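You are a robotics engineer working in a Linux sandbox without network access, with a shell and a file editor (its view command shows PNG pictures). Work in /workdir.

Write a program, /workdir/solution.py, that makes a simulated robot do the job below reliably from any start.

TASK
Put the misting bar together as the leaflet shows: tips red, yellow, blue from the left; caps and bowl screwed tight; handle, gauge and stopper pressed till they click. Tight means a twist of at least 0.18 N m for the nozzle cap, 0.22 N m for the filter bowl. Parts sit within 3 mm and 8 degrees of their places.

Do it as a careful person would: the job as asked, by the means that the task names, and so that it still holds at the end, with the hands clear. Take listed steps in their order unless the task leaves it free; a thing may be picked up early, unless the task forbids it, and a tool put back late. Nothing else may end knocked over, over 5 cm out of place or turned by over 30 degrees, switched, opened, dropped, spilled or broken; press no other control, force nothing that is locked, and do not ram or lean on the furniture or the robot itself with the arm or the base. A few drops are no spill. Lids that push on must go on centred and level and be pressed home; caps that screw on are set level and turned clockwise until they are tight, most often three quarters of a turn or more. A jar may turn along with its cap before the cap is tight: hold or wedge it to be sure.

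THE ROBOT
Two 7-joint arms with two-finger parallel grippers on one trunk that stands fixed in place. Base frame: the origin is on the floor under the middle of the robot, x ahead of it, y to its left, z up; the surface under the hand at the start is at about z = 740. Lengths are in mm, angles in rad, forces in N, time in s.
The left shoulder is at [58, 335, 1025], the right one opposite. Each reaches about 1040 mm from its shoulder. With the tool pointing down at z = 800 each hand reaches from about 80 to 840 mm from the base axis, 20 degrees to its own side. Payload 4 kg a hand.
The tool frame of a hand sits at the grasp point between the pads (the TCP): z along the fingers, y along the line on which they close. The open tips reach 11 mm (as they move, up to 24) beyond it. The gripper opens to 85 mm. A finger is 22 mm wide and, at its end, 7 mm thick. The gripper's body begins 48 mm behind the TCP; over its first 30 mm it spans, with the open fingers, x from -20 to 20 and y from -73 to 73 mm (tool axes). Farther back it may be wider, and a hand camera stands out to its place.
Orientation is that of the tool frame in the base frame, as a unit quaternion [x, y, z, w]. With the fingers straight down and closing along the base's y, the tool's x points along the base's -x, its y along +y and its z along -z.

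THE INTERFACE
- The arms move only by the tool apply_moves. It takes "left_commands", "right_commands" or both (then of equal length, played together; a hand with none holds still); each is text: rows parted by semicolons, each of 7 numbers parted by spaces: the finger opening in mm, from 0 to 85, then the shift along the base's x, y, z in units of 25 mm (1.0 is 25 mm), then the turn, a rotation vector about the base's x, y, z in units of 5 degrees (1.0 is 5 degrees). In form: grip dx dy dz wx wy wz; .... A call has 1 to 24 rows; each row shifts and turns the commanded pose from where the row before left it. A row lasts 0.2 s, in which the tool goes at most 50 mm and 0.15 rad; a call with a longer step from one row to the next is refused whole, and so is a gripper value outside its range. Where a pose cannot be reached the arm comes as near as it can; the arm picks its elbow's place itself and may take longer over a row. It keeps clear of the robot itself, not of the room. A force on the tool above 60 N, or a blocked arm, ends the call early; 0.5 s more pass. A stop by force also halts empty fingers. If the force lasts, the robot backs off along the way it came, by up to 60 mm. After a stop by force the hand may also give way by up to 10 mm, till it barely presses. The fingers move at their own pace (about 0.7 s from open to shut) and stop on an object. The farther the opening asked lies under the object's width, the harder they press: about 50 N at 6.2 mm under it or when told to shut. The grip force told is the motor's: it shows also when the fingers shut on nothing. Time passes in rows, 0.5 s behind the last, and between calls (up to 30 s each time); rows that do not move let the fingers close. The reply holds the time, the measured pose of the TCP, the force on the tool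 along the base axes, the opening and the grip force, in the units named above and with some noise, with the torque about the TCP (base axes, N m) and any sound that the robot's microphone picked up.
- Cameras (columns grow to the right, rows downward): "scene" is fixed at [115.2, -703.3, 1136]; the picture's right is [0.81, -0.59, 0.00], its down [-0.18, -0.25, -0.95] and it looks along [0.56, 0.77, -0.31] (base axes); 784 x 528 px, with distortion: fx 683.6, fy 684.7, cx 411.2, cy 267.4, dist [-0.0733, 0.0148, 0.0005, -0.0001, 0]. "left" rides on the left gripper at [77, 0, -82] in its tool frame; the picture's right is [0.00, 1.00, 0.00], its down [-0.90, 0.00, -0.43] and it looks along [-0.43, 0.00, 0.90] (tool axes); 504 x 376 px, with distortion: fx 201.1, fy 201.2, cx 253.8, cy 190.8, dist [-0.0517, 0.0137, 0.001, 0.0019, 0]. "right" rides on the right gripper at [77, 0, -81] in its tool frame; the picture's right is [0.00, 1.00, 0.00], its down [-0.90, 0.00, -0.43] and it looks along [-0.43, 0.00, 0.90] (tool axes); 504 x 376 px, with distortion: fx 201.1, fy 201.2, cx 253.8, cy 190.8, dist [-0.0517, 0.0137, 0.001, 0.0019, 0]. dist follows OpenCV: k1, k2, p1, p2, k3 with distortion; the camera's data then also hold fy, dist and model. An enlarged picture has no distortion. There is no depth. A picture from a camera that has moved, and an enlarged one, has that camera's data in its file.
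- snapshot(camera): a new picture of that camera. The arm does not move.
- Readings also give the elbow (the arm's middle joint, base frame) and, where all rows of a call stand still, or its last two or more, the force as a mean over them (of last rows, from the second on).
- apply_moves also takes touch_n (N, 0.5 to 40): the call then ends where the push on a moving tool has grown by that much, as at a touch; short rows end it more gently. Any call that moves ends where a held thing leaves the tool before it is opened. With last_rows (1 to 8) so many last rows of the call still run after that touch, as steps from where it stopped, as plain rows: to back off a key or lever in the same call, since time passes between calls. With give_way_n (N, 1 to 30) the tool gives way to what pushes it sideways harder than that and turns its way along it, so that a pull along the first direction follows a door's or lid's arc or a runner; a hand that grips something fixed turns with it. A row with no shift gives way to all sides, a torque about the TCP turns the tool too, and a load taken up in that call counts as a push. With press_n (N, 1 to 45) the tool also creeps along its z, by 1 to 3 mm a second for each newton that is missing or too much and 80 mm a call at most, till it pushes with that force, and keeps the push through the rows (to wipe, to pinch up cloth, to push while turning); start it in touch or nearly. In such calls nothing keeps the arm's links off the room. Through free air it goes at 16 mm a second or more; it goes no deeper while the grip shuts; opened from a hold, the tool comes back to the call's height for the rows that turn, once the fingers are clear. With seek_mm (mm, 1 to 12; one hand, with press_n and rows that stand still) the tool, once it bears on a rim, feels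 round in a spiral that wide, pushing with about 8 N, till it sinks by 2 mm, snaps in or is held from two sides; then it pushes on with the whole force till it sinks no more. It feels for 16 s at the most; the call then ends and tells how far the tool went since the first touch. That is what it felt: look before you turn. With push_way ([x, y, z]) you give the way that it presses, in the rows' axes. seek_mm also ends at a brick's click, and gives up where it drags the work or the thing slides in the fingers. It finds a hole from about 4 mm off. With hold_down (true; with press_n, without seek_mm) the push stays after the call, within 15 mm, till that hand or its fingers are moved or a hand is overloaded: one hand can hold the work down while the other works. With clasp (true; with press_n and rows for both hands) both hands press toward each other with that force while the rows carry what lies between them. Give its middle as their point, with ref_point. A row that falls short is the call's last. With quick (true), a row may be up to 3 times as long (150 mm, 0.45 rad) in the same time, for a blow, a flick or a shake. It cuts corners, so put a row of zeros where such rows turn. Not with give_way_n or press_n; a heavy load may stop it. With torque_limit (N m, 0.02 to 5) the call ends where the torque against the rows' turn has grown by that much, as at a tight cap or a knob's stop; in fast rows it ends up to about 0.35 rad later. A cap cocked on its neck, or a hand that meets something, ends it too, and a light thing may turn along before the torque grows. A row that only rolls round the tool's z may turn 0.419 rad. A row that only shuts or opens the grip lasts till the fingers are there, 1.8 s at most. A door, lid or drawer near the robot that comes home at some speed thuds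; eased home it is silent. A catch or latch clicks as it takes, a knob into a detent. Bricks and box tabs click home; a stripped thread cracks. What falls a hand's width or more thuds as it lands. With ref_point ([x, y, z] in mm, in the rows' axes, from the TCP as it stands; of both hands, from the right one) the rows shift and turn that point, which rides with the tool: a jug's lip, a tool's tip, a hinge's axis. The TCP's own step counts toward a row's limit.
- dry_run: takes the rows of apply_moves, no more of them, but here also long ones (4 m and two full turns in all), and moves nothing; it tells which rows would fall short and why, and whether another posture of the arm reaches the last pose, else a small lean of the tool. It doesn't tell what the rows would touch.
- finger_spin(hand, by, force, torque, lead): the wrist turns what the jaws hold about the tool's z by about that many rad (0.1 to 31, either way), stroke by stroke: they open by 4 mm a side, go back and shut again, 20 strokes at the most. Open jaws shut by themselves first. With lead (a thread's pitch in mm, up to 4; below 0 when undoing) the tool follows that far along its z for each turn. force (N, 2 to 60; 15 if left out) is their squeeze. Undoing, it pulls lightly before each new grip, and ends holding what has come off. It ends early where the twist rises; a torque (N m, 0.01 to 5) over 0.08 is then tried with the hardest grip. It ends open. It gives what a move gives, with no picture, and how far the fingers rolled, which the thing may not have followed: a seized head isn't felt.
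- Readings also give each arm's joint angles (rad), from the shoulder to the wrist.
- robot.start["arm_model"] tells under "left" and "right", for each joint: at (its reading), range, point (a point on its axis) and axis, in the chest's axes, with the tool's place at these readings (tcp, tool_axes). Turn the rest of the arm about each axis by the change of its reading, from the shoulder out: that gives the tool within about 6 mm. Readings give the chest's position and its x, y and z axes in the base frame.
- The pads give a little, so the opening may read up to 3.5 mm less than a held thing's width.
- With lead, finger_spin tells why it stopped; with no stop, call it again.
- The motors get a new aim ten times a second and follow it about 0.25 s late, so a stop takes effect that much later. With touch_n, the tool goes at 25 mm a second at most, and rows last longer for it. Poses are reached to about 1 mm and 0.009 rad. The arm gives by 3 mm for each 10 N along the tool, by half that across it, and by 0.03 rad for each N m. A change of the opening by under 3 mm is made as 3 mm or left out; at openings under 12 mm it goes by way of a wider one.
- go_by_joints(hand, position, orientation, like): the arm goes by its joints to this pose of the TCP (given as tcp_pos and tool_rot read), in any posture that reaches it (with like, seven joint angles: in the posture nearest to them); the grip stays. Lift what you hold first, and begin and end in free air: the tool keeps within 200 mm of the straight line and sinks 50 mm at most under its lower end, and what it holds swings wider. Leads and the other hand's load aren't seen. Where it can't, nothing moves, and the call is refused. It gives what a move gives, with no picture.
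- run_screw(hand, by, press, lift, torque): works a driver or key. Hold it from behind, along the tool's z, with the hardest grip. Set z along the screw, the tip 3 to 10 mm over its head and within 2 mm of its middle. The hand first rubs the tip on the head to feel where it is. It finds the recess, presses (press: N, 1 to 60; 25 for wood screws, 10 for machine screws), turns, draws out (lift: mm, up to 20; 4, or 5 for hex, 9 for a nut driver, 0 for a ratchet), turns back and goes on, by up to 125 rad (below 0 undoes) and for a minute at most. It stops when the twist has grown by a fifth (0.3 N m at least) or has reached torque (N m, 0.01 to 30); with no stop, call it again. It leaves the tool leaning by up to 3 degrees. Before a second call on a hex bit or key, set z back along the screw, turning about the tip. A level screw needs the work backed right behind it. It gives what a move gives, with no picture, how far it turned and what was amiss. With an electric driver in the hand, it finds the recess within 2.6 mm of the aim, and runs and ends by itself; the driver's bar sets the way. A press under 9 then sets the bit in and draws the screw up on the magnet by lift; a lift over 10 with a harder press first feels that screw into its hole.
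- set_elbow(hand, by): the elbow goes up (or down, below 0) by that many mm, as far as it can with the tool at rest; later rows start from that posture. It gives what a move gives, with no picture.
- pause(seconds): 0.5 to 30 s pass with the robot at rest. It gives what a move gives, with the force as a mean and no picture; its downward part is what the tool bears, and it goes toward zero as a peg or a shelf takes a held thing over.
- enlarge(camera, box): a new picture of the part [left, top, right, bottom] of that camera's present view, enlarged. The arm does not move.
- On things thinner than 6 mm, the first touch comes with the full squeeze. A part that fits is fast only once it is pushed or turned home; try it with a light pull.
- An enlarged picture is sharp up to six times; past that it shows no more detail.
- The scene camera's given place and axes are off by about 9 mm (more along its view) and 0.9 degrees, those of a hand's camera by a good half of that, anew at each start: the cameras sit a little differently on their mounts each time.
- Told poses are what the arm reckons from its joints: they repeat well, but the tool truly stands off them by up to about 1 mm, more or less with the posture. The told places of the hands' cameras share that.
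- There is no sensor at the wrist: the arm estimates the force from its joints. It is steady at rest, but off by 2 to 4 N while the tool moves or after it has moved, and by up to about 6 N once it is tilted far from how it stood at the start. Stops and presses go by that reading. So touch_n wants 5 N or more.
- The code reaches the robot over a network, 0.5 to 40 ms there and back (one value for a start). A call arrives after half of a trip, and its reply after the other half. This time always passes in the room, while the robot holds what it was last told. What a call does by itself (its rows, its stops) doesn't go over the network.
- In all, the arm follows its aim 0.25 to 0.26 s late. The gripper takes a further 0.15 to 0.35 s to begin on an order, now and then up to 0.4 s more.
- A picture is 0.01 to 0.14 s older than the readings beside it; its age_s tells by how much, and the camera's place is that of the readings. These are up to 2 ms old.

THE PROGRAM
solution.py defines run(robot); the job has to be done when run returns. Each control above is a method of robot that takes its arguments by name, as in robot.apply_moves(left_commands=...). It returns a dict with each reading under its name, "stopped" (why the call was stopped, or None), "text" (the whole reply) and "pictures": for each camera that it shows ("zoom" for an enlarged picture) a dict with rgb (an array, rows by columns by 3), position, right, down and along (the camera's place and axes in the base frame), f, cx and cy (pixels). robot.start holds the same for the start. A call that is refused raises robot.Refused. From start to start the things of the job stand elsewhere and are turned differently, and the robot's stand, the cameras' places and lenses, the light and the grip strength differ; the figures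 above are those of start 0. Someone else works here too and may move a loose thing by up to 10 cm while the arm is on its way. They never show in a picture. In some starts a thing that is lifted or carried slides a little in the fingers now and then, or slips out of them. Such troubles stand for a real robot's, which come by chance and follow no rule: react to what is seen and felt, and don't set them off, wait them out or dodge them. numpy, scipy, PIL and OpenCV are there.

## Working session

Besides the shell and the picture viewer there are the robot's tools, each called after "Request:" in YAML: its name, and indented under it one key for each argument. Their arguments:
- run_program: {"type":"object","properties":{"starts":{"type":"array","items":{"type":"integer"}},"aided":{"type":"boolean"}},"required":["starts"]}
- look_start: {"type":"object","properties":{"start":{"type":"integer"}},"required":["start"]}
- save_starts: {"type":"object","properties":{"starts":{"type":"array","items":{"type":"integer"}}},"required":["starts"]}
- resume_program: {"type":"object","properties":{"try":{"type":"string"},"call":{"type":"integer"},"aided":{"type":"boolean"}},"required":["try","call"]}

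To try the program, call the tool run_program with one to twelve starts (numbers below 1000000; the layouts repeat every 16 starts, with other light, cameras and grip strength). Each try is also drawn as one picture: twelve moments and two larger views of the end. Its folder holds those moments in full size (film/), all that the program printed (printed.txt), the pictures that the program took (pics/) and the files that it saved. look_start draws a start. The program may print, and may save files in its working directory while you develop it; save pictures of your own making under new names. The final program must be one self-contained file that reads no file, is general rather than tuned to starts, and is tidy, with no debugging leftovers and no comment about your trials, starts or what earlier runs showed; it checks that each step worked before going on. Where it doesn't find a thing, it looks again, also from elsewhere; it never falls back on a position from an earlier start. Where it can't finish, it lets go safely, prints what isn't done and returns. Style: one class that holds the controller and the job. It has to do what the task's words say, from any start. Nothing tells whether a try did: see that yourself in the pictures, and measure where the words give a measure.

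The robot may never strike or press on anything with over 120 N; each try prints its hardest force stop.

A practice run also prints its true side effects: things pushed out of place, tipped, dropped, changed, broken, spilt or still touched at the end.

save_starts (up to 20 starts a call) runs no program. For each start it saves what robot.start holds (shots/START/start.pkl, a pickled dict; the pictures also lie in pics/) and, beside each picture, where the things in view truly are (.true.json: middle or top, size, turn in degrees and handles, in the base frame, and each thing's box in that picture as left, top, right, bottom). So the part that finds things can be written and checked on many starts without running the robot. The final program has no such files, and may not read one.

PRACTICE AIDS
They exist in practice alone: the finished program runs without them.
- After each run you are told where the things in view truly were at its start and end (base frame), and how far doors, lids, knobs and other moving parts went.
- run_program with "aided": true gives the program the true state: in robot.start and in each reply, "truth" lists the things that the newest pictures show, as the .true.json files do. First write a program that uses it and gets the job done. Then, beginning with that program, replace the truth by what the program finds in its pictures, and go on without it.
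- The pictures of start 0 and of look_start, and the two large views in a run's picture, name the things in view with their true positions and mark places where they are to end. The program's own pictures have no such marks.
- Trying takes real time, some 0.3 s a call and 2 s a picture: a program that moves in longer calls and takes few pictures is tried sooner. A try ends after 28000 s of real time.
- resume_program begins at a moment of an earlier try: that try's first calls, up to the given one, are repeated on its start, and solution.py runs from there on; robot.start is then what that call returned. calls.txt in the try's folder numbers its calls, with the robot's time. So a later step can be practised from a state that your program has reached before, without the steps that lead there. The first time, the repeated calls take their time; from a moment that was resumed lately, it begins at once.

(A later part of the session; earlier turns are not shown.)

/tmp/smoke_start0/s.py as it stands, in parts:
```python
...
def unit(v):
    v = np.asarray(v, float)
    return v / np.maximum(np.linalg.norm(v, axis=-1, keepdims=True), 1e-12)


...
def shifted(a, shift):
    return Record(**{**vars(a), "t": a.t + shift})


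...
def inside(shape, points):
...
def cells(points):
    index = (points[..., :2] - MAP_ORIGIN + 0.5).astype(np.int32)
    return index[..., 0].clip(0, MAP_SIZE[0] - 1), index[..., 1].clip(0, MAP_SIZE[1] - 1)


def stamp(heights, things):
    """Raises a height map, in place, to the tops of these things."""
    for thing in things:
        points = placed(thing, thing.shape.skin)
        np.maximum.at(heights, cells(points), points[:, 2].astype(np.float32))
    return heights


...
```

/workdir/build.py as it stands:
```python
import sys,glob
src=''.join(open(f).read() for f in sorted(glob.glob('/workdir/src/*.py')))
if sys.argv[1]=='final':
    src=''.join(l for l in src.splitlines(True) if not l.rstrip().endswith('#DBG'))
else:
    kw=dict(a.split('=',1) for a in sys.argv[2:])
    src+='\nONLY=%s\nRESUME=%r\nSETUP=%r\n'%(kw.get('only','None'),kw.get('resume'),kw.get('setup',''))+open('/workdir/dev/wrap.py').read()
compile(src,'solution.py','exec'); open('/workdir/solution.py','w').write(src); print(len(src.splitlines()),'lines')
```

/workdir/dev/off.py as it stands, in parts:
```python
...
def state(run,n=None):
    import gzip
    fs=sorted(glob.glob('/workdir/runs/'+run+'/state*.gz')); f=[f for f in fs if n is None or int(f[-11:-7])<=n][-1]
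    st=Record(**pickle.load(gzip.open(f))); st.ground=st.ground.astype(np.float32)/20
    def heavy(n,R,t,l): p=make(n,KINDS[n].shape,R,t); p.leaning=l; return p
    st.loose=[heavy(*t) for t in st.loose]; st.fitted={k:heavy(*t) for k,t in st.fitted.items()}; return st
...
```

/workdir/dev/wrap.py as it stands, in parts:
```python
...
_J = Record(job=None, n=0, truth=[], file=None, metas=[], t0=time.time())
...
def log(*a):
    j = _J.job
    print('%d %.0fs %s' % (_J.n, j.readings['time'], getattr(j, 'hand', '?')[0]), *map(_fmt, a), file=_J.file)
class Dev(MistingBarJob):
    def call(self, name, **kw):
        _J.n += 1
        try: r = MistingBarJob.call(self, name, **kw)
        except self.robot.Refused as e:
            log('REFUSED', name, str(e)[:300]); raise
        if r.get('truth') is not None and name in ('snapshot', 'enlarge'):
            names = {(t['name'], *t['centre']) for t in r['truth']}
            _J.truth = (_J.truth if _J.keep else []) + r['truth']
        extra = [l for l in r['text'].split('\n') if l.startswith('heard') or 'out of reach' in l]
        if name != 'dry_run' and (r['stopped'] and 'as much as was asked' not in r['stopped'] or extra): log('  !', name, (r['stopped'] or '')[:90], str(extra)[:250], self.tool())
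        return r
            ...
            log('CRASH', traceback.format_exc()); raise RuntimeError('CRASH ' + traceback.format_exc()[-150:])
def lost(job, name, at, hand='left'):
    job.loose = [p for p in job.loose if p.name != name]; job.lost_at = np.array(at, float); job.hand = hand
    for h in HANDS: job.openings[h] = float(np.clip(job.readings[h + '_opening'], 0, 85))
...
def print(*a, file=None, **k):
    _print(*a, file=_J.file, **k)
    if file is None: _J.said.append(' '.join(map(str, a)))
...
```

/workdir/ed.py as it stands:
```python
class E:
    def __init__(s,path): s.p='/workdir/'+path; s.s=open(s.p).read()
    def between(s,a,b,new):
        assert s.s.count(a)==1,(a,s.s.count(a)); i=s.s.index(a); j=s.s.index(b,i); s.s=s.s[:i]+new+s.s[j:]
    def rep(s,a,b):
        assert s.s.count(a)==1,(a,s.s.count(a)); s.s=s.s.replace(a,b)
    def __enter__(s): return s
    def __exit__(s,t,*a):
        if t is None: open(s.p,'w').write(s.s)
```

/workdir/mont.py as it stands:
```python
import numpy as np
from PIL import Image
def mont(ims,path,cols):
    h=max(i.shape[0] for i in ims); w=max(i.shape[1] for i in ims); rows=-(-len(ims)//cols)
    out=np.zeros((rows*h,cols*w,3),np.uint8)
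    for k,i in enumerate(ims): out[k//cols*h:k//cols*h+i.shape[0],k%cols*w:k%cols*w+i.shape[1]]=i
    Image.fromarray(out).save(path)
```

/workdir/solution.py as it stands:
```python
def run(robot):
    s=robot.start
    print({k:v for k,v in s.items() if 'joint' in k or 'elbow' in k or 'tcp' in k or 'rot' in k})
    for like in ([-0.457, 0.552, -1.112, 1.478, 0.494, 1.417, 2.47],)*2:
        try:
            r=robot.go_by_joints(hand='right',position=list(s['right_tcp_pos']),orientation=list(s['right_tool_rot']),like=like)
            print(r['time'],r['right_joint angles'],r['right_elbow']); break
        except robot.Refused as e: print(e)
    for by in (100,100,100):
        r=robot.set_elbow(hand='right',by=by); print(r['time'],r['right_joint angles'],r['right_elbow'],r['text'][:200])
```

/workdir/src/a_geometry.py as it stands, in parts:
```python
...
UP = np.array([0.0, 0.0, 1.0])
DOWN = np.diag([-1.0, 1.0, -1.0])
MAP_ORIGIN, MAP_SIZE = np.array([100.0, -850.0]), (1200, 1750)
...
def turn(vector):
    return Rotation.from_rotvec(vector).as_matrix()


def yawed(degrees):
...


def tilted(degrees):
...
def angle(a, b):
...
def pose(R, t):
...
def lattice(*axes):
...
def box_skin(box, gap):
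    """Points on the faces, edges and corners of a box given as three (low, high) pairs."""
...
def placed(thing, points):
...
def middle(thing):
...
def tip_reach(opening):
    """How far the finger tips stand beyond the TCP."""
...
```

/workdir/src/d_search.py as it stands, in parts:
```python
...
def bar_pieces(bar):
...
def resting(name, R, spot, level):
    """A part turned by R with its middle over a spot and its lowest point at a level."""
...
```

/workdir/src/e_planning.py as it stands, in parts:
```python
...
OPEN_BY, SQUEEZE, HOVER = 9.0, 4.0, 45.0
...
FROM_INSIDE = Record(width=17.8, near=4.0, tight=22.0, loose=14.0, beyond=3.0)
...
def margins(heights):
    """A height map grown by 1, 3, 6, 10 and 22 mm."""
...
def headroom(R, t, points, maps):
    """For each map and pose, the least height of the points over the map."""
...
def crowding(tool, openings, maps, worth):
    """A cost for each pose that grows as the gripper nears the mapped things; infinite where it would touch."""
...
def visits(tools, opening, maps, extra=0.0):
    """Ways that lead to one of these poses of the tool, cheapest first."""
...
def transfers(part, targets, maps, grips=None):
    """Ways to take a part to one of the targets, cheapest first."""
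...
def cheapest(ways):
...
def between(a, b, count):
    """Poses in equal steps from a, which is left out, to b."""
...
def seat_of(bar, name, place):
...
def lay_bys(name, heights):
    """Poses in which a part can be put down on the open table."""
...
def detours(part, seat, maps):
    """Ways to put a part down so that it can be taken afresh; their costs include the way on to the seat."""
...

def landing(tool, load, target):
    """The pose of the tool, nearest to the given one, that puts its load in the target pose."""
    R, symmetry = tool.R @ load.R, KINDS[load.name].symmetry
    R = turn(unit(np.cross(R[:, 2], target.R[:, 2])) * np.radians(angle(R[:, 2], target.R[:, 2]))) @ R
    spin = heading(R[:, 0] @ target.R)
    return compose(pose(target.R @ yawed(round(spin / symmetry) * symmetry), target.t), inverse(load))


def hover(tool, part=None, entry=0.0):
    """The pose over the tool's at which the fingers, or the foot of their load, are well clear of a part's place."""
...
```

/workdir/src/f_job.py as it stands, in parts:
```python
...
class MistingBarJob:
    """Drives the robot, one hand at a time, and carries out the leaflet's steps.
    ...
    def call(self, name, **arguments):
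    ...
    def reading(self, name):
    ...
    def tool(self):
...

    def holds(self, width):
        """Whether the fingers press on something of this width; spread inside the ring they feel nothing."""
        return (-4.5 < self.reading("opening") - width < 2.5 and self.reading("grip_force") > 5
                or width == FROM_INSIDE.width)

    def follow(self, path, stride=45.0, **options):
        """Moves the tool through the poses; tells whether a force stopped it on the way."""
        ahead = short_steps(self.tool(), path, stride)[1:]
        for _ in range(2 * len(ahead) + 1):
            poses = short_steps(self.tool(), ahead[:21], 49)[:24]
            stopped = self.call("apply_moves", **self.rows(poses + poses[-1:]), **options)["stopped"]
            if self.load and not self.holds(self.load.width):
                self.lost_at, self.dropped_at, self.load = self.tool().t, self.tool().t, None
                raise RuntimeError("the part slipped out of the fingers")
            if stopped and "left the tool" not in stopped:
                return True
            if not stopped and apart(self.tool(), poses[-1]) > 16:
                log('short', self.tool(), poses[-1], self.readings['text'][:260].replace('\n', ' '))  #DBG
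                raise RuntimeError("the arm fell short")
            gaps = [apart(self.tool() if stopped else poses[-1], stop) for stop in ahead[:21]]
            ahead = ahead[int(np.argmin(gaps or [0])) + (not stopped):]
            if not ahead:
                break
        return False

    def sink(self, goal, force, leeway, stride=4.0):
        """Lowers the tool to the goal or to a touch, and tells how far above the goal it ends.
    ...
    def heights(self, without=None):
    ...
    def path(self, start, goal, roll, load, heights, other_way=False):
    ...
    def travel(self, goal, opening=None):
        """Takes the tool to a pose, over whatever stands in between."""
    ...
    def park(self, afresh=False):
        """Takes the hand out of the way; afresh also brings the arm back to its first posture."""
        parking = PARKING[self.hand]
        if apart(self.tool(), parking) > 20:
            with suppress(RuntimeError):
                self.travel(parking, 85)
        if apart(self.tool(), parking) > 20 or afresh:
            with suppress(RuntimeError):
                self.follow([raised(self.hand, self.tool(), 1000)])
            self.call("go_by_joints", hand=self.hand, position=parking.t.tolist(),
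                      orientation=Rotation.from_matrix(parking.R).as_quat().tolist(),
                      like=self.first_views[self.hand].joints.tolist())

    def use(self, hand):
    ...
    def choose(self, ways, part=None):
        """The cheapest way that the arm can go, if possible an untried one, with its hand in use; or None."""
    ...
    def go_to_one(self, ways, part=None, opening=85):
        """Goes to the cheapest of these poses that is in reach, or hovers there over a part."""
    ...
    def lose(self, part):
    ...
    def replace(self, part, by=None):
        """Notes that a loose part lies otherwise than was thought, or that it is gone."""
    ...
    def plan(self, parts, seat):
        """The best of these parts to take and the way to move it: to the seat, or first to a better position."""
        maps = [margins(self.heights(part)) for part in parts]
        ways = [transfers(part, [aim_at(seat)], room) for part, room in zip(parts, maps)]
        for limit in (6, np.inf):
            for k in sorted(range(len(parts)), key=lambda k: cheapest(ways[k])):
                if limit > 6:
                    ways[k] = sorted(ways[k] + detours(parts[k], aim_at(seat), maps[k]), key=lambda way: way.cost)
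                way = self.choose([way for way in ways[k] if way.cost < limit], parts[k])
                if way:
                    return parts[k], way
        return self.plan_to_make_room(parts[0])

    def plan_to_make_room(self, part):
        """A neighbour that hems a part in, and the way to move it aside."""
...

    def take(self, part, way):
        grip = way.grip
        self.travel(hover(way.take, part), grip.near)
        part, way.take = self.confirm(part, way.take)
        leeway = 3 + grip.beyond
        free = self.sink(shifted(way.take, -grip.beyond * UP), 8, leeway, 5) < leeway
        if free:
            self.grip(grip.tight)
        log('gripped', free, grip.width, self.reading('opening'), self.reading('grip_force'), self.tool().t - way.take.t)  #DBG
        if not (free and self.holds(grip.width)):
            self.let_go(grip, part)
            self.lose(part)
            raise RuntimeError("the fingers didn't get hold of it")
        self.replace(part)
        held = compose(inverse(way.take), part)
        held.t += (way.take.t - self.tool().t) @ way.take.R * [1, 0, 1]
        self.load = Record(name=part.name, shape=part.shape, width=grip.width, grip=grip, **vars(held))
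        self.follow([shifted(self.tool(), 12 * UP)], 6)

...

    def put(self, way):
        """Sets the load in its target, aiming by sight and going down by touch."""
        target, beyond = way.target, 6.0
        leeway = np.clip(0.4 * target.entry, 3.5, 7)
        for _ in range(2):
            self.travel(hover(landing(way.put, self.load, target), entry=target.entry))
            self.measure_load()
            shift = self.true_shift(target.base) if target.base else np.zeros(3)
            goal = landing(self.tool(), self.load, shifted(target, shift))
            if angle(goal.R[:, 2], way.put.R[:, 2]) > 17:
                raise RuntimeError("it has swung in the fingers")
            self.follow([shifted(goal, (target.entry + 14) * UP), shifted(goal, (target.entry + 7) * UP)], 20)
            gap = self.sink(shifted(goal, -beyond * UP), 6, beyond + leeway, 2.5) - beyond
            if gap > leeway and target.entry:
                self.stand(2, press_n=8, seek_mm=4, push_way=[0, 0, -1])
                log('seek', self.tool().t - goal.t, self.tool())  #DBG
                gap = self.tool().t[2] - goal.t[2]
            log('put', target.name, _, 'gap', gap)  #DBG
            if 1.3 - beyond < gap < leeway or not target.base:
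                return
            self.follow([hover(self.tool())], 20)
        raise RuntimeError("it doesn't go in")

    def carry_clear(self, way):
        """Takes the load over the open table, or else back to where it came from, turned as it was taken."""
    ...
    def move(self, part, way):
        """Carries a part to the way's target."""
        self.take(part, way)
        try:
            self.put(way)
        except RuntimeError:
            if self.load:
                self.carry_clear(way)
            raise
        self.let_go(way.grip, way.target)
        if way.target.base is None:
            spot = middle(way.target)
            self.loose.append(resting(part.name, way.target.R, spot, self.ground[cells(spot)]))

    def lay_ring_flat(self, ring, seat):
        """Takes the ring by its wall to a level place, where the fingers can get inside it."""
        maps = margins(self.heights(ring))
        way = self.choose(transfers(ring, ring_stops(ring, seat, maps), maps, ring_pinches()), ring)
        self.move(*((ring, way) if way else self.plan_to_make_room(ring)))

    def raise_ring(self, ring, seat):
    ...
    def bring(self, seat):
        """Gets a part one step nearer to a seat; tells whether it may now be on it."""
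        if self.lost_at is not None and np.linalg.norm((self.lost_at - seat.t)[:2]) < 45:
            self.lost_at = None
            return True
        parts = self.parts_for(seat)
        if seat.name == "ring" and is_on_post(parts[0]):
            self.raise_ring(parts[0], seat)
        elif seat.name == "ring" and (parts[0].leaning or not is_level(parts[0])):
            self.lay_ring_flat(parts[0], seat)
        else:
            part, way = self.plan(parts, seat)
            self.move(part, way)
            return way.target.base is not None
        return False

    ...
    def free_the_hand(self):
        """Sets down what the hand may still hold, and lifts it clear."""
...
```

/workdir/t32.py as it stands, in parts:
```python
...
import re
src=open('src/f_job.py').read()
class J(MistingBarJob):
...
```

```bash
cd /workdir && cat > /tmp/e3.py <<'EOF'
import sys; sys.path.insert(0,'/workdir')
from ed import E
with E('src/f_job.py') as e:
    e.rep('''            self.call("go_by_joints", hand=self.hand, position=parking.t.tolist(),
                      orientation=Rotation.from_matrix(parking.R).as_quat().tolist(),
                      like=self.first_views[self.hand].joints.tolist())
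''','''            for shift in lattice([0, 50, 100], [0], [0, 40, 80]):
                with suppress(RuntimeError):
                    self.call("go_by_joints", hand=self.hand, position=(parking.t + shift).tolist(),
                              orientation=Rotation.from_matrix(parking.R).as_quat().tolist(),
                              like=self.first_views[self.hand].joints.tolist())
                    break
''')
with E('src/e_planning.py') as e:
    e.rep('''def landing(tool, load, target):''','''def rough_holds(part, maps):
    """Ways to get the fingers round a part at any bearing, which leave it to settle between them as they close."""
    ways, points = [], placed(part, part.shape.few)
    lean, side, depth = lattice(np.arange(-45, 46, 15), np.linspace(-8.5, 8.5, 7), [2.5, 4.5, 7, 12]).T
    for R in yawed(np.arange(0, 360, 5)):
        across = points @ R[:, 1]
        centre = middle(part) + (across.min() + np.ptp(across) / 2 - middle(part) @ R[:, 1]) * R[:, 1]
        opening = np.ptp(across) + OPEN_BY
        if opening <= 85:
            grip = Record(width=None, near=opening, tight=0.0, loose=min(opening + 6, 85), beyond=0.0)
            turns = R @ tilted(lean) @ DOWN
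            tools = pose(turns, centre - (turns @ np.c_[side, 0 * side, tip_reach(opening) - depth][..., None])[..., 0])
            aslant = abs(np.sin(2 * np.radians(angle(R[:, 1], part.R[:, 2]))))
            for way in visits(tools, opening, maps, 2 * aslant + (side / 7) ** 2 + 5 / depth):
                ways.append(Record(grip=grip, **vars(way)))
    return sorted(ways, key=lambda way: way.cost)


def landing(tool, load, target):''')
EOF
python3 /tmp/e3.py; grep -n "def lattice" -A4 src/a_geometry.py; grep -n "def bar_pieces" -A14 src/d_search.py; sed -n 205,296p src/d_search.py; python3 -c "
import numpy as np
for o in (0,13,17,28,37,45,60,67,85): print(o,np.sqrt(57.5 ** 2 - (o / 2 - 5.5) ** 2) - 33)"
```

```text
84:def lattice(*axes):
85-    return np.stack(np.meshgrid(*axes, indexing="ij"), -1).reshape(-1, len(axes))
86-
87-
88-def box_skin(box, gap):
67:def bar_pieces(bar):
68-    lying = bar.R @ turn([-np.pi / 2, 0, 0])
69-    return ([station(bar, name) for name in STATIONS] + [make("board", BOARD, bar.R, bar.t)]
70-            + [make("pipe", pipe, lying, bar.t + PIPE_HEIGHT * UP) for pipe in PIPES]
71-            + [make("valve", VALVE_BODY, bar.R, station(bar, "valve").t)])
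72-
73-
74-def find_bar(views):
75-    """The bar, known by its two blue fittings on a dark pipe; None if the views don't show it."""
76-    spots = peaks(plan_maps(views, ["blue"], TABLE + 64)["blue"], 16)[:12]
77-    dark = plan_maps(views, ["dark"], TABLE + 38)["dark"]
78-    strips = lattice([0.0, -32, 32], np.arange(0.0, 440, 5), [0.0])
79-    best, best_score = None, 0.3
80-    for drain in spots:
81-        for gauge in spots[np.abs(np.linalg.norm(spots - drain, axis=1) - STATIONS["gauge"][0]) < 18]:
    turns = [yawed(yaw) @ tilted(tilt) for tilt in tilts
             for yaw in range(0, 1 if model.round and tilt % 180 == 0 else 360, 30 if free else 15)]
    guesses = [resting(name, R, spot, level) for R in turns for level in (levels[:1] if free else levels)]
    shifts = flat_shifts(12 + 15 * (model.shape.span > 60), 1.5)
    if len(guesses) > 6:
        guesses, shifts = sweep(guesses, views[:1], shifts, heights)[:6 + 8 * free], flat_shifts(4.5, 1.5)
    guesses = [guess for guess in sweep(guesses, views, shifts, heights)[:3 + 3 * free] if guess.score > 0.35]
    doubt = spread([3, 3, 2], 12) if free else spread([3, 3, 0.7], [1, 1, 8])
    part = max((fit_part(guess, views, heights, doubt) for guess in guesses if guess.score > guesses[0].score - 0.1),
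               key=lambda part: part.score, default=None)
    if part:
        part.score *= min(0.7 + 0.2 * part.evidence, 1) - 0.03 * free
        part.leaning = free
    return part


def recognise(part, views, heights):
    """A part as close views show it: near the pose it was thought to have, unless another one fits clearly better."""
    doubt = spread([2.5, 2.5, 1.2], 8) if part.leaning else spread([3, 3, 0.5], [0.7, 0.7, 8])
    same = fit_part(sweep([part], views, flat_shifts(6, 1.5), heights)[0], views, heights, doubt)
    same.leaning = part.leaning
    groups = [(tilt,) for tilt in KINDS[part.name].rests] + ([LEANS] if part.leaning or same.score < 0.68 else [])
    rivals = filter(None, (identify(part.name, middle(part), views, heights, tilts) for tilts in groups))
    return max((rival for rival in rivals if rival.score > max(same.score + 0.04, 0.62)),
               key=lambda rival: rival.score, default=same)


def find_held(load, views):
    """The pose of a part in the fingers, where it may have slid or swung; all is in the tool's frame."""
    pads = (tip_reach(load.width) - 7) * UP
    swung = [make(load.name, load.shape, R @ load.R, pads + R @ (load.t - pads))
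             for R in tilted(np.r_[0, np.linspace(-55, 55, 12)])]
    guesses = swung[:1] + sweep(swung, views, flat_shifts(9, 1)[:, [0, 2, 1]])[:5]
    options = [fit_part(guess, views, None, spread([1.5, 1.2, 2], [1.5, 8, 3]), (3, 2.5, 1.8, 1.2, 1, 1), spin=5)
               for guess in guesses]
    return max(options, key=lambda option: option.score + 0.1 * (option is options[0]))


def find_perched(seat, views, heights):
    """The pose of a part that sits in, or askew on, its place."""
    leans = [np.zeros(3)] + [np.radians(tilt) * yawed(way)[:, 0] for tilt in (15, 35) for way in range(0, 360, 45)]
    guesses = [make(seat.name, seat.shape, turn(lean) @ seat.R, seat.t + lift * UP)
               for lift in (0, 4, 8, 13, 18) for lean in leans]
    guesses = [seat] + sweep(guesses, views, flat_shifts(7.5, 1.5), heights)[:4]
    part = max((fit_part(guess, views, heights, spread(3, 12)) for guess in guesses), key=lambda part: part.score)
    part.leaning = True
    return part


def is_seated(part, seat):
    symmetry = KINDS[part.name].symmetry
    spin = (heading(part.R[:, 0] @ seat.R) + symmetry / 2) % symmetry - symmetry / 2
    *aside, above = middle(part) - middle(seat)
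    return (np.hypot(*aside) < 3 and -9 < above < 4.3 and angle(part.R[:, 2], UP) < 7
            and (abs(spin) < 6.5 or symmetry < 90))


def overlapping(a, b):
    core = placed(a, 0.8 * a.shape.few + 0.2 * a.shape.middle)
    return inside(b.shape, (core - b.t) @ b.R).mean() > 0.05 or np.linalg.norm(middle(a) - middle(b)) < 12


def find_parts(views, known, heights):
    """The parts that the views show besides the known ones: first those at their usual rest, then the others."""
    parts, found = list(known), []

    def wanted(name):
        return KINDS[name].count - sum(part.name == name for part in parts)

    names = [name for name in KINDS if wanted(name) > 0]
    support = heights[cells(lattice(PLAN_X, PLAN_Y))]
    open_ground = grown(support.reshape(len(PLAN_X), -1), 1) < TABLE + 37
    colours = {KINDS[name].shape.colour for name in names} - {"pale"} | {"brass"}
    plans = plan_maps(views, sorted(colours), np.minimum(support + 12, TABLE + 38), heights)
    if "gauge" in names:
        plans["pale"] = 2 * plan_maps(views, ["green line"], support + 40, heights)["green line"] + plans["brass"] / 4
    for stage, needed in enumerate((0.68, 0.68, 0.68, LIKELY)):
        for name in names:
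            model = KINDS[name]
            tilts = (model.rests[:1], model.rests[1:], LEANS, ())[stage]
            if wanted(name) > 0:
                spots = peaks(plans[model.shape.colour] * open_ground, 25 if model.shape.colour == "dark" else 15)
                spots = [spot for spot in spots
                         if all(np.linalg.norm(spot - middle(part)[:2]) > part.shape.span / 2.5 for part in parts)]
                count = 30 if tilts == (0,) and model.round else wanted(name) + (6, 3, 2, 0)[stage]
                found += filter(None, (identify(name, spot, views, heights, tilts) for spot in spots[:count]))
        for part in sorted(found, key=lambda part: -part.score):
            if part.score > needed and wanted(part.name) > 0 and not any(overlapping(part, other) for other in parts):
                parts.append(part)
    return parts[len(known):]


0 24.23635208501674
13 24.4913036902104
17 24.421685799008024
28 23.868268832451726
37 23.011159602350673
45 21.92950027080166
60 19.019227214559812
67 17.222007128349617
85 11.014202253363628
```

```bash
cd /workdir && cat > t43.py <<'EOF'
exec(open('dev/off.py').read())
import collections
rng=np.random.default_rng(int(sys.argv[1])); res=collections.Counter(); runs=sorted(glob.glob('runs/019*')+glob.glob('runs/02[12]*'))
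for run in runs[int(sys.argv[1])::2]:
    run=run[5:]; L=[l for l in open(f'runs/{run}/log.txt') if 'STEP' in l]
    for step in [STEPS[k] for k in (2,5,8,10,11,12,13,14)]:
        st=state(run,int([l for l in L if 'STEP %s %s'%step in l][0].split()[0])); name=step[0]
        H=stamp(st.ground.copy(),[p for p in st.loose if p.name!=name]+list(st.fitted.values())); maps=margins(H); seat=seat_of(st.bar,*step); pieces=bar_pieces(st.bar)
        def hit(p,level):
            X=placed(p,p.shape.few)
            if level>TABLE+5 and level<TABLE+15: return any(inside(b.shape,(X+[0,0,.3]-b.t)@b.R).any() for b in pieces) or H[cells(middle(p))]<level-1
            return (H[cells(X)]>X[:,2]+.5).any()
        for _ in range(3):
            while True:
                spot=placed(st.bar,np.r_[rng.uniform(-70,130),rng.uniform(-20,480),0]); level=float(H[cells(spot)])
                if level>TABLE+13: continue
                rests=KINDS[name].rests; lie=[t for t in rests if 45<t<135]
                R=yawed(rng.uniform(0,360))@tilted(lie[0] if rng.random()<.85 else rng.choice(rests))
                p=resting(name,R,spot,level)
                if hit(p,level): continue
                d=(R[:,1]*rng.choice([-1,1])+rng.normal(0,.3,3))*[1,1,0]; d=unit(d)
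                for k in range(50):
                    q=shifted(p,d)
                    if hit(q,level): break
                    p=q
                else: continue
                break
            t=time.time(); c=cheapest(transfers(p,[seat],maps))
            if not np.isfinite(c): c=cheapest(detours(p,seat,maps))
            where='board' if level>745 else 'table'
            if np.isfinite(c): res[where,'usual']+=1; continue
            t=time.time(); W=rough_holds(p,maps); res[where,'rough' if W else 'none']+=1
            loc=(middle(p)-st.bar.t)@st.bar.R
            print(run[4:],name,where,loc.round(),'ang to bar %.0f tilt %.0f'%(angle(p.R[:,2],st.bar.R[:,1]),angle(p.R[:,2],UP)),len(W),W and 'cost %.1f slant %.0f rel %.0f local %s'%(W[0].cost,angle(W[0].take.R[:,2],-UP),angle(W[0].take.R[:,1],p.R[:,2]),((middle(p)-W[0].take.t)@W[0].take.R-[0,0,tip_reach(W[0].grip.near)]).round(1)),'%.1fs'%(time.time()-t),flush=True)
print(res)
EOF
(OMP_NUM_THREADS=1 timeout 570 python3 t43.py 0 > /tmp/o0.txt 2>&1 &  OMP_NUM_THREADS=1 timeout 570 python3 t43.py 1 > /tmp/o1.txt 2>&1; wait); tail -n 45 /tmp/o0.txt; tail -n 1 /tmp/o1.txt; grep -h "\[\] " /tmp/o1.txt
```

```text
start3200 blue tip table [ 51. 246.   8.] ang to bar 23 tilt 102 74 cost 4.9 slant 0 rel 160 local [-8.5  0.3 -4.5] 0.1s
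start3200 blue tip table [69. 36.  8.] ang to bar 150 tilt 102 124 cost 4.3 slant 0 rel 32 local [ 8.5 -0.6 -7. ] 0.1s
start3200 blue tip board [ 20. 378.  20.] ang to bar 15 tilt 102 0 [] 0.1s
start3200 handle table [ 68. 172.   8.] ang to bar 14 tilt 90 592 cost 1.9 slant 0 rel 179 local [-0.   0.1 -4.5] 0.2s
start3200 handle board [-40. 322.  20.] ang to bar 36 tilt 90 1630 cost 3.3 slant 15 rel 152 local [-2.8  1.5 -4.5] 0.3s
start3200 handle table [ 63. 255.   8.] ang to bar 45 tilt 90 355 cost 3.9 slant 0 rel 152 local [-2.8  1.5 -4.5] 0.2s
start3200 stopper table [ 57. 339.   7.] ang to bar 42 tilt 90 143 cost 4.2 slant 0 rel 141 local [-2.8  1.2 -4.5] 0.1s
start3202 handle table [144. 194.   8.] ang to bar 55 tilt 90 1266 cost 1.6 slant 0 rel 180 local [ 2.8  0.  -4.5] 0.3s
start3202 handle table [ 93. 340.   8.] ang to bar 53 tilt 90 202 cost 3.5 slant 0 rel 177 local [ 5.7  0.4 -7. ] 0.1s
start3202 handle table [104. 252.   8.] ang to bar 67 tilt 90 77 cost 6.5 slant 0 rel 123 local [-2.8  0.9 -7. ] 0.1s
start3202 gauge table [134. 197.  21.] ang to bar 90 tilt 180 3977 cost 0.4 slant 0 rel 90 local [  0.   0. -12.] 0.6s
start3208 strainer table [64. 90.  7.] ang to bar 58 tilt 78 0 [] 0.1s
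start3208 strainer table [-55. 465.   7.] ang to bar 33 tilt 78 305 cost 4.1 slant 0 rel 147 local [ 2.8  1.2 -4.5] 0.2s
start3208 handle board [32.  4. 20.] ang to bar 50 tilt 90 280 cost 4.2 slant 0 rel 140 local [-2.8  1.3 -4.5] 0.2s
start3208 handle table [114. 340.   9.] ang to bar 90 tilt 180 1510 cost 0.9 slant 0 rel 90 local [ 0.  0. -7.] 0.3s
start3214 strainer table [126. 416.   7.] ang to bar 139 tilt 78 211 cost 3.4 slant 0 rel 31 local [ 2.8 -1.2 -4.5] 0.1s
start3214 strainer table [131. 418.   7.] ang to bar 31 tilt 78 48 cost 4.3 slant 0 rel 158 local [ 8.5  0.9 -4.5] 0.1s
start3214 blue tip board [21. 52. 20.] ang to bar 160 tilt 102 4 cost 9.7 slant 15 rel 20 local [-8.5 -0.3 -2.5] 0.1s
start3214 blue tip table [-77. 402.   8.] ang to bar 127 tilt 102 34 cost 6.1 slant 0 rel 25 local [-8.5 -0.5 -4.5] 0.1s
start3214 handle table [ 68. 280.   8.] ang to bar 156 tilt 90 978 cost 1.9 slant 15 rel 4 local [ 2.8 -0.5 -4.5] 0.2s
start3214 handle table [ 65. 209.   8.] ang to bar 141 tilt 90 465 cost 3.1 slant 0 rel 4 local [-5.7 -0.6 -4.5] 0.2s
start3214 handle table [ 65. 185.   8.] ang to bar 99 tilt 90 28 cost 8.0 slant 15 rel 71 local [ 5.7 -0.6 -2.5] 0.1s
start3214 stopper table [ 53. 470.   7.] ang to bar 157 tilt 90 2 cost 8.1 slant 15 rel 33 local [-5.7 -1.  -2.5] 0.1s
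start3203 strainer board [ 31. 356.  19.] ang to bar 62 tilt 78 167 cost 3.9 slant 0 rel 105 local [-8.5  2.  -4.5] 0.1s
start3203 strainer board [ 31. 343.  19.] ang to bar 109 tilt 78 191 cost 4.4 slant 0 rel 78 local [-8.5 -1.8 -4.5] 0.1s
start3203 blue tip table [ 50. 167.   8.] ang to bar 21 tilt 102 42 cost 4.9 slant 0 rel 160 local [-8.5  0.3 -4.5] 0.1s
start3203 cap table [ 75. 394.  16.] ang to bar 42 tilt 90 472 cost 2.9 slant 0 rel 136 local [ 2.8 -0.1 -7. ] 0.2s
start3203 bowl board [ 40. 110.  36.] ang to bar 2 tilt 91 0 [] 0.0s
start3203 handle table [ 54. 354.   8.] ang to bar 106 tilt 90 48 cost 4.3 slant 0 rel 107 local [ 5.7  0.5 -4.5] 0.1s
start3203 handle board [-22.   4.  22.] ang to bar 90 tilt 180 384 cost 2.7 slant 15 rel 90 local [ 2.8 -0.  -4.5] 0.2s
start3203 handle board [-40. 311.  20.] ang to bar 105 tilt 90 1414 cost 2.3 slant 15 rel 102 local [-0.   0.4 -4.5] 0.2s
start3203 gauge board [-33. 146.  28.] ang to bar 34 tilt 57 1104 cost 3.3 slant 30 rel 146 local [ 2.8  5.  -7. ] 0.2s
start3203 stopper table [ 86. 376.   7.] ang to bar 3 tilt 90 3 cost 7.7 slant 0 rel 9 local [-8.5 -0.3 -7. ] 0.1s
start3205 strainer table [ 57. 305.   7.] ang to bar 128 tilt 78 36 cost 6.3 slant 0 rel 121 local [-0.   1.9 -7. ] 0.1s
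start3205 strainer board [ 20. 123.  19.] ang to bar 19 tilt 78 0 [] 0.1s
start3205 handle board [ 36. 243.  20.] ang to bar 175 tilt 90 368 cost 2.9 slant 0 rel 2 local [-5.7 -0.3 -4.5] 0.1s
start3205 handle board [-27. 234.  20.] ang to bar 76 tilt 90 72 cost 5.5 slant 15 rel 78 local [-5.7 -0.4 -2.5] 0.1s
start3205 handle table [ 96. 463.   8.] ang to bar 177 tilt 90 479 cost 1.9 slant 15 rel 1 local [ 2.8 -0.1 -4.5] 0.2s
start3205 gauge board [ 36. 363.  28.] ang to bar 146 tilt 57 135 cost 4.3 slant 15 rel 146 local [ 2.8  5.1 -7. ] 0.1s
start3207 blue tip table [51. 21.  8.] ang to bar 36 tilt 102 129 cost 4.3 slant 0 rel 148 local [-8.5  0.6 -7. ] 0.1s
Traceback (most recent call last):
  File "/workdir/t43.py", line 7, in <module>
    st=state(run,int([l for l in L if 'STEP %s %s'%step in l][0].split()[0])); name=step[0]
                     ~~~~~~~~~~~~~~~~~~~~~~~~~~~~~~~~~~~~~~~~^^^
IndexError: list index out of range
Counter({('table', 'usual'): 86, ('board', 'usual'): 65, ('table', 'rough'): 34, ('board', 'rough'): 20, ('board', 'none'): 8, ('table', 'none'): 3})
start3201 strainer board [ 18. 454.  19.] ang to bar 116 tilt 78 0 [] 0.1s
start3201 blue tip board [-20. 377.  20.] ang to bar 36 tilt 102 0 [] 0.1s
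start3204 stopper board [ 21. 161.  19.] ang to bar 174 tilt 90 0 [] 0.1s
start3204 stopper board [ 25. 317.  19.] ang to bar 169 tilt 90 0 [] 0.1s
start3213 strainer board [ 15. 476.  19.] ang to bar 13 tilt 78 0 [] 0.1s
start3213 blue tip table [ 52. 446.   8.] ang to bar 152 tilt 102 0 [] 0.1s
start3215 strainer board [ 20. 462.  19.] ang to bar 167 tilt 78 0 [] 0.1s
start3215 handle table [ 68. 356.   8.] ang to bar 24 tilt 90 0 [] 0.1s
start3215 handle board [ 40. 400.  20.] ang to bar 126 tilt 90 0 [] 0.1s
start3230 stopper table [ 48. 429.   7.] ang to bar 180 tilt 90 0 [] 0.1s
start3209 blue tip board [-20. 390.  20.] ang to bar 132 tilt 102 0 [] 0.1s
```

```bash
cd /workdir && cat > /tmp/e4.py <<'EOF'
import sys; sys.path.insert(0,'/workdir')
from ed import E
with E('src/f_job.py') as e:
    e.between('    def holds(self, width):','    def follow(','''    def holds(self, width):
        """Whether the fingers press on something of this width, or of any; inside the ring they feel nothing."""
        fits = -4.5 < self.reading("opening") - width < 2.5 if width else self.reading("opening") > 5
        return fits and self.reading("grip_force") > 5 or width == FROM_INSIDE.width

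''')
    e.between('''        return self.plan_to_make_room(parts[0])''','    def take(self','''        return parts[0], None

    def make_room(self, part):
        """Frees a part that is hemmed in: lifts it out with a rough hold, moves a neighbour aside or rakes it out."""
        def distance(other):
            return np.linalg.norm(middle(other) - middle(part))

        maps = margins(self.heights(part))
        way = self.choose(rough_holds(part, maps), part)
        if way:
            log('ROUGH')  #DBG
            self.take(part, way)
            self.carry_clear(way)
            return self.free_the_hand()
        for other in sorted(self.loose, key=distance):
            if 0 < distance(other) < 70 and other.name not in ("green tip", "ring"):
                ways = transfers(other, lay_bys(other.name, self.heights()), margins(self.heights(other)))
                way = self.choose(ways, other)
                if way:
                    return self.move(other, way)
        return self.rake(part, maps)

    def rake(self, part, maps):
        """Sets the closed fingers behind a part, or on it, and draws it away from what it lies against."""
        try:
            way = self.go_to_one(rakes(part, maps), part, 0)
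            log('RAKE', way.take.t - middle(part), way.stroke)  #DBG
            self.sink(way.take, 7, 4, 3)
            self.follow([shifted(self.tool(), way.stroke)], 3, touch_n=14)
            self.follow([hover(self.tool(), part)], 15)
        finally:
            self.lose(part)

''')
    e.rep('''        self.move(*((ring, way) if way else self.plan_to_make_room(ring)))
''','''        self.move(ring, way)
''')
    e.rep('''        """Carries a part to the way's target."""
''','''        """Carries a part to the way's target; where there is no way yet, it makes room for one."""
        if way is None:
            return self.make_room(part)
''')
    e.rep("            return way.target.base is not None\n","            return bool(way and way.target.base)\n")
with E('src/e_planning.py') as e:
    e.rep('''def landing(tool, load, target):''','''def rakes(part, maps):
    """Ways to draw a part along with the closed fingers, best to where they can then get round it."""
    ways, points, centre = [], placed(part, part.shape.few), middle(part)
    top, tips = points[:, 2].max(), box_skin(np.array([(-11, 11), (-7, 7), (tip_reach(0) - 9, tip_reach(0))]), 1.5)
    surface = stamp(np.full(MAP_SIZE, points[:, 2].min() + 3, np.float32), [part])
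    turns = np.array([turn(np.radians(lean)) @ yawed(yaw) @ DOWN for yaw in range(0, 360, 90)
                      for lean in lattice([-30, -15, 0, 15, 30], [0, 15, 30], [0])])
    for R in yawed(np.arange(0, 360, 7.5)):
        track = points + np.arange(0, 42, 2)[:, None, None] * R[:, 0]
        buried = (maps[0][cells(track)] > track[..., 2] + 1).mean(1)
        length = 2 * np.argmax(np.r_[buried > buried[0] + 0.06, True]) - 2
        if length < 10:
            continue
        stroke, rear = length * R[:, 0], ((centre - points) @ R[:, 0]).max()
        onward = min(cheapest(rough_holds(shifted(part, stroke), maps, 15)), 10) - length / 20
        spots = np.r_[centre[:2], top] + lattice(-np.linspace(5, rear + 13, 5), [-9, -5, 0, 5, 9], [0]) @ R.T
        tools = pose(np.tile(R @ turns, (len(spots), 1, 1)), np.repeat(spots, len(turns), 0))
        tools.t -= tip_reach(0) * tools.R[..., 2]
        drop = headroom(tools.R, tools.t, tips, [surface])[0]
        tools.t[:, 2] -= drop
        extra = onward + 3 * np.exp(-drop / 5) + np.abs((tools.t - centre) @ R[:, 1]) / 8
        for share in (0.35, 0.7, 1):
            extra += crowding(shifted(tools, share * stroke), [0], maps, np.isfinite(extra)) / 3
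        for way in visits(tools, 0, maps, extra)[:20]:
            ways.append(Record(**{**vars(way), "take": shifted(way.take, -2 * UP), "stroke": stroke}))
    return sorted(ways, key=lambda way: way.cost)


def landing(tool, load, target):''')
    e.rep("def rough_holds(part, maps):","def rough_holds(part, maps, pitch=5):")
    e.rep("yawed(np.arange(0, 360, 5)):","yawed(np.arange(0, 360, pitch)):")
EOF
python3 /tmp/e4.py; grep -n "def shifted" -A3 src/a_geometry.py; grep -n "def box_skin" -A5 src/a_geometry.py
python3 - <<'EOF'
s=open('/workdir/t43.py').read()
s=s.replace("runs=sorted(glob.glob('runs/019*')+glob.glob('runs/02[12]*'))","runs=sorted(r for r in glob.glob('runs/019*')+glob.glob('runs/02[12]*') if '3207' not in r)")
i=s.index("            t=time.time(); c=cheapest")
s=s[:i]+'''            where='board' if level>745 else 'table'
            if rough_holds(p,maps) or transfers(p,[seat],maps) or detours(p,seat,maps): continue
            t=time.time(); W=rakes(p,maps); res[where,'rake' if W else 'none']+=1
            loc=(middle(p)-st.bar.t)@st.bar.R; w=W and W[0]
            print(run[4:],name,where,loc.round(),'ang %.0f'%(angle(p.R[:,2],st.bar.R[:,1])),len(W),W and 'cost %.1f slant %.0f tip %s stroke %s'%(w.cost,angle(w.take.R[:,2],-UP),((placed(w.take,tip_reach(0)*UP)-middle(p))@st.bar.R).round(),(w.stroke@st.bar.R).round()),'%.1fs'%(time.time()-t),flush=True)
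print(res)
'''
open('/workdir/t44.py','w').write(s)
EOF
(OMP_NUM_THREADS=1 timeout 570 python3 t44.py 0 > /tmp/o0.txt 2>&1 &  OMP_NUM_THREADS=1 timeout 570 python3 t44.py 1 > /tmp/o1.txt 2>&1; wait); cat /tmp/o0.txt /tmp/o1.txt
```

```text
69:def shifted(a, shift):
70-    return Record(**{**vars(a), "t": a.t + shift})
71-
72-
88:def box_skin(box, gap):
89-    """Points on the faces, edges and corners of a box given as three (low, high) pairs."""
90-    axes = [np.linspace(low, high, int(np.ceil((high - low) / gap)) + 1) for low, high in box]
91-    return np.concatenate([lattice(*axes[:k], box[k], *axes[k + 1:]) for k in range(3)])
92-
93-
start3200 blue tip board [ 20. 378.  20.] ang 15 236 cost 6.5 slant 21 tip [6. 9. 7.] stroke [ 19. -35.   0.] 5.3s
start3208 strainer table [64. 90.  7.] ang 58 280 cost 5.0 slant 15 tip [-4.  6.  8.] stroke [ -7. -39.   0.] 2.2s
start3203 bowl board [ 40. 110.  36.] ang 2 620 cost 5.1 slant 0 tip [-3. -4. 21.] stroke [26. 28.  0.] 10.8s
start3205 strainer board [ 20. 123.  19.] ang 19 117 cost 9.3 slant 15 tip [ 6. -8.  1.] stroke [16. 37.  0.] 5.0s
start3209 stopper board [-20. 153.  19.] ang 177 190 cost 7.5 slant 34 tip [-7.  8.  3.] stroke [-14. -38.   0.] 5.7s
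start3224 gauge board [ 32. 367.  28.] ang 36 481 cost 5.3 slant 15 tip [ 0. 25. 21.] stroke [ 14. -38.   0.] 6.1s
start3224 stopper table [ 58. 447.   7.] ang 67 220 cost 13.4 slant 34 tip [ -6. -17.   6.] stroke [ 2. 40.  0.] 2.6s
Counter({('board', 'rake'): 5, ('table', 'rake'): 2})
start3201 strainer board [ 18. 454.  19.] ang 116 42 cost 11.6 slant 21 tip [ 2. 10. 10.] stroke [ 29. -27.   0.] 3.6s
start3201 blue tip board [-20. 377.  20.] ang 36 310 cost 7.0 slant 42 tip [-3. 10.  7.] stroke [-27. -29.   0.] 6.4s
start3204 stopper board [ 21. 161.  19.] ang 174 69 cost 12.0 slant 34 tip [ 7. -7.  7.] stroke [11. 39.  0.] 4.1s
start3204 stopper board [ 25. 317.  19.] ang 169 191 cost 6.6 slant 34 tip [ 3. 10.  3.] stroke [ 28. -28.   0.] 4.8s
start3213 strainer board [ 15. 476.  19.] ang 13 22 cost 10.1 slant 15 tip [ 14. -18.  -3.] stroke [-4. 14.  0.] 3.2s
start3213 blue tip table [ 52. 446.   8.] ang 152 580 cost 2.5 slant 0 tip [-8. 13.  3.] stroke [ 20. -35.   0.] 7.8s
start3215 strainer board [ 20. 462.  19.] ang 167 95 cost 5.2 slant 15 tip [ 9. -4.  8.] stroke [-3. 40.  0.] 6.3s
start3215 handle table [ 68. 356.   8.] ang 24 563 cost 2.1 slant 21 tip [-5. 19. -2.] stroke [ 27. -30.   0.] 11.2s
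start3215 handle board [ 40. 400.  20.] ang 126 564 cost 10.6 slant 21 tip [-8. -6.  9.] stroke [ 36. -18.   0.] 8.6s
start3230 stopper table [ 48. 429.   7.] ang 180 520 cost 6.4 slant 30 tip [-3. 10.  5.] stroke [39. -9.  0.] 5.8s
start3212 handle table [ 63. 378.   8.] ang 46 517 cost 7.6 slant 30 tip [ 8. 30. -3.] stroke [  1. -40.   0.] 9.0s
start3212 stopper table [110. 445.   7.] ang 137 160 cost 7.0 slant 30 tip [ -0. -31.  -3.] stroke [-11.  38.   0.] 4.7s
Counter({('board', 'rake'): 7, ('table', 'rake'): 5})
```

```bash
cd /workdir && python3 - <<'EOF'
from ed import E
with E('dev/wrap.py') as e:
    e.rep('''def lost(job,''','''    def put(self, way):
        # practice only: rehearse the recovery by letting each part go once near its place
        seen = _J.__dict__.setdefault('let_fall', set())
        if SETUP == 'drops' and way.target.base is not None and _J.step not in seen:
            seen.add(_J.step); rng = np.random.default_rng(_J.start * 20 + STEPS.index(_J.step))
            goal = hover(landing(way.put, self.load, way.target), entry=way.target.entry)
            self.travel(shifted(goal, np.r_[rng.uniform(-45, 70), rng.uniform(-40, 40), 0]))
            log('LETFALL', self.tool()); self.grip(way.grip.loose)
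            self.lost_at, self.dropped_at, self.load = self.tool().t, self.tool().t, None
            raise RuntimeError('let fall')
        return MistingBarJob.put(self, way)
def lost(job,''')
    e.rep('''        try: r = MistingBarJob.call(self, name, **kw)
        except self.robot.Refused as e:
            log('REFUSED', name, str(e)[:300]); raise
''','''        r = MistingBarJob.call(self, name, **kw)
''')
EOF
python3 build.py final && python3 /tmp/unused.py; awk 'length>120 {print FILENAME": "FNR": "length}' solution.py; python3 build.py dev setup=drops
```

```text
1916 lines
unused top []
MistingBarJob unused methods ['__init__']
unused fields []
2040 lines
```

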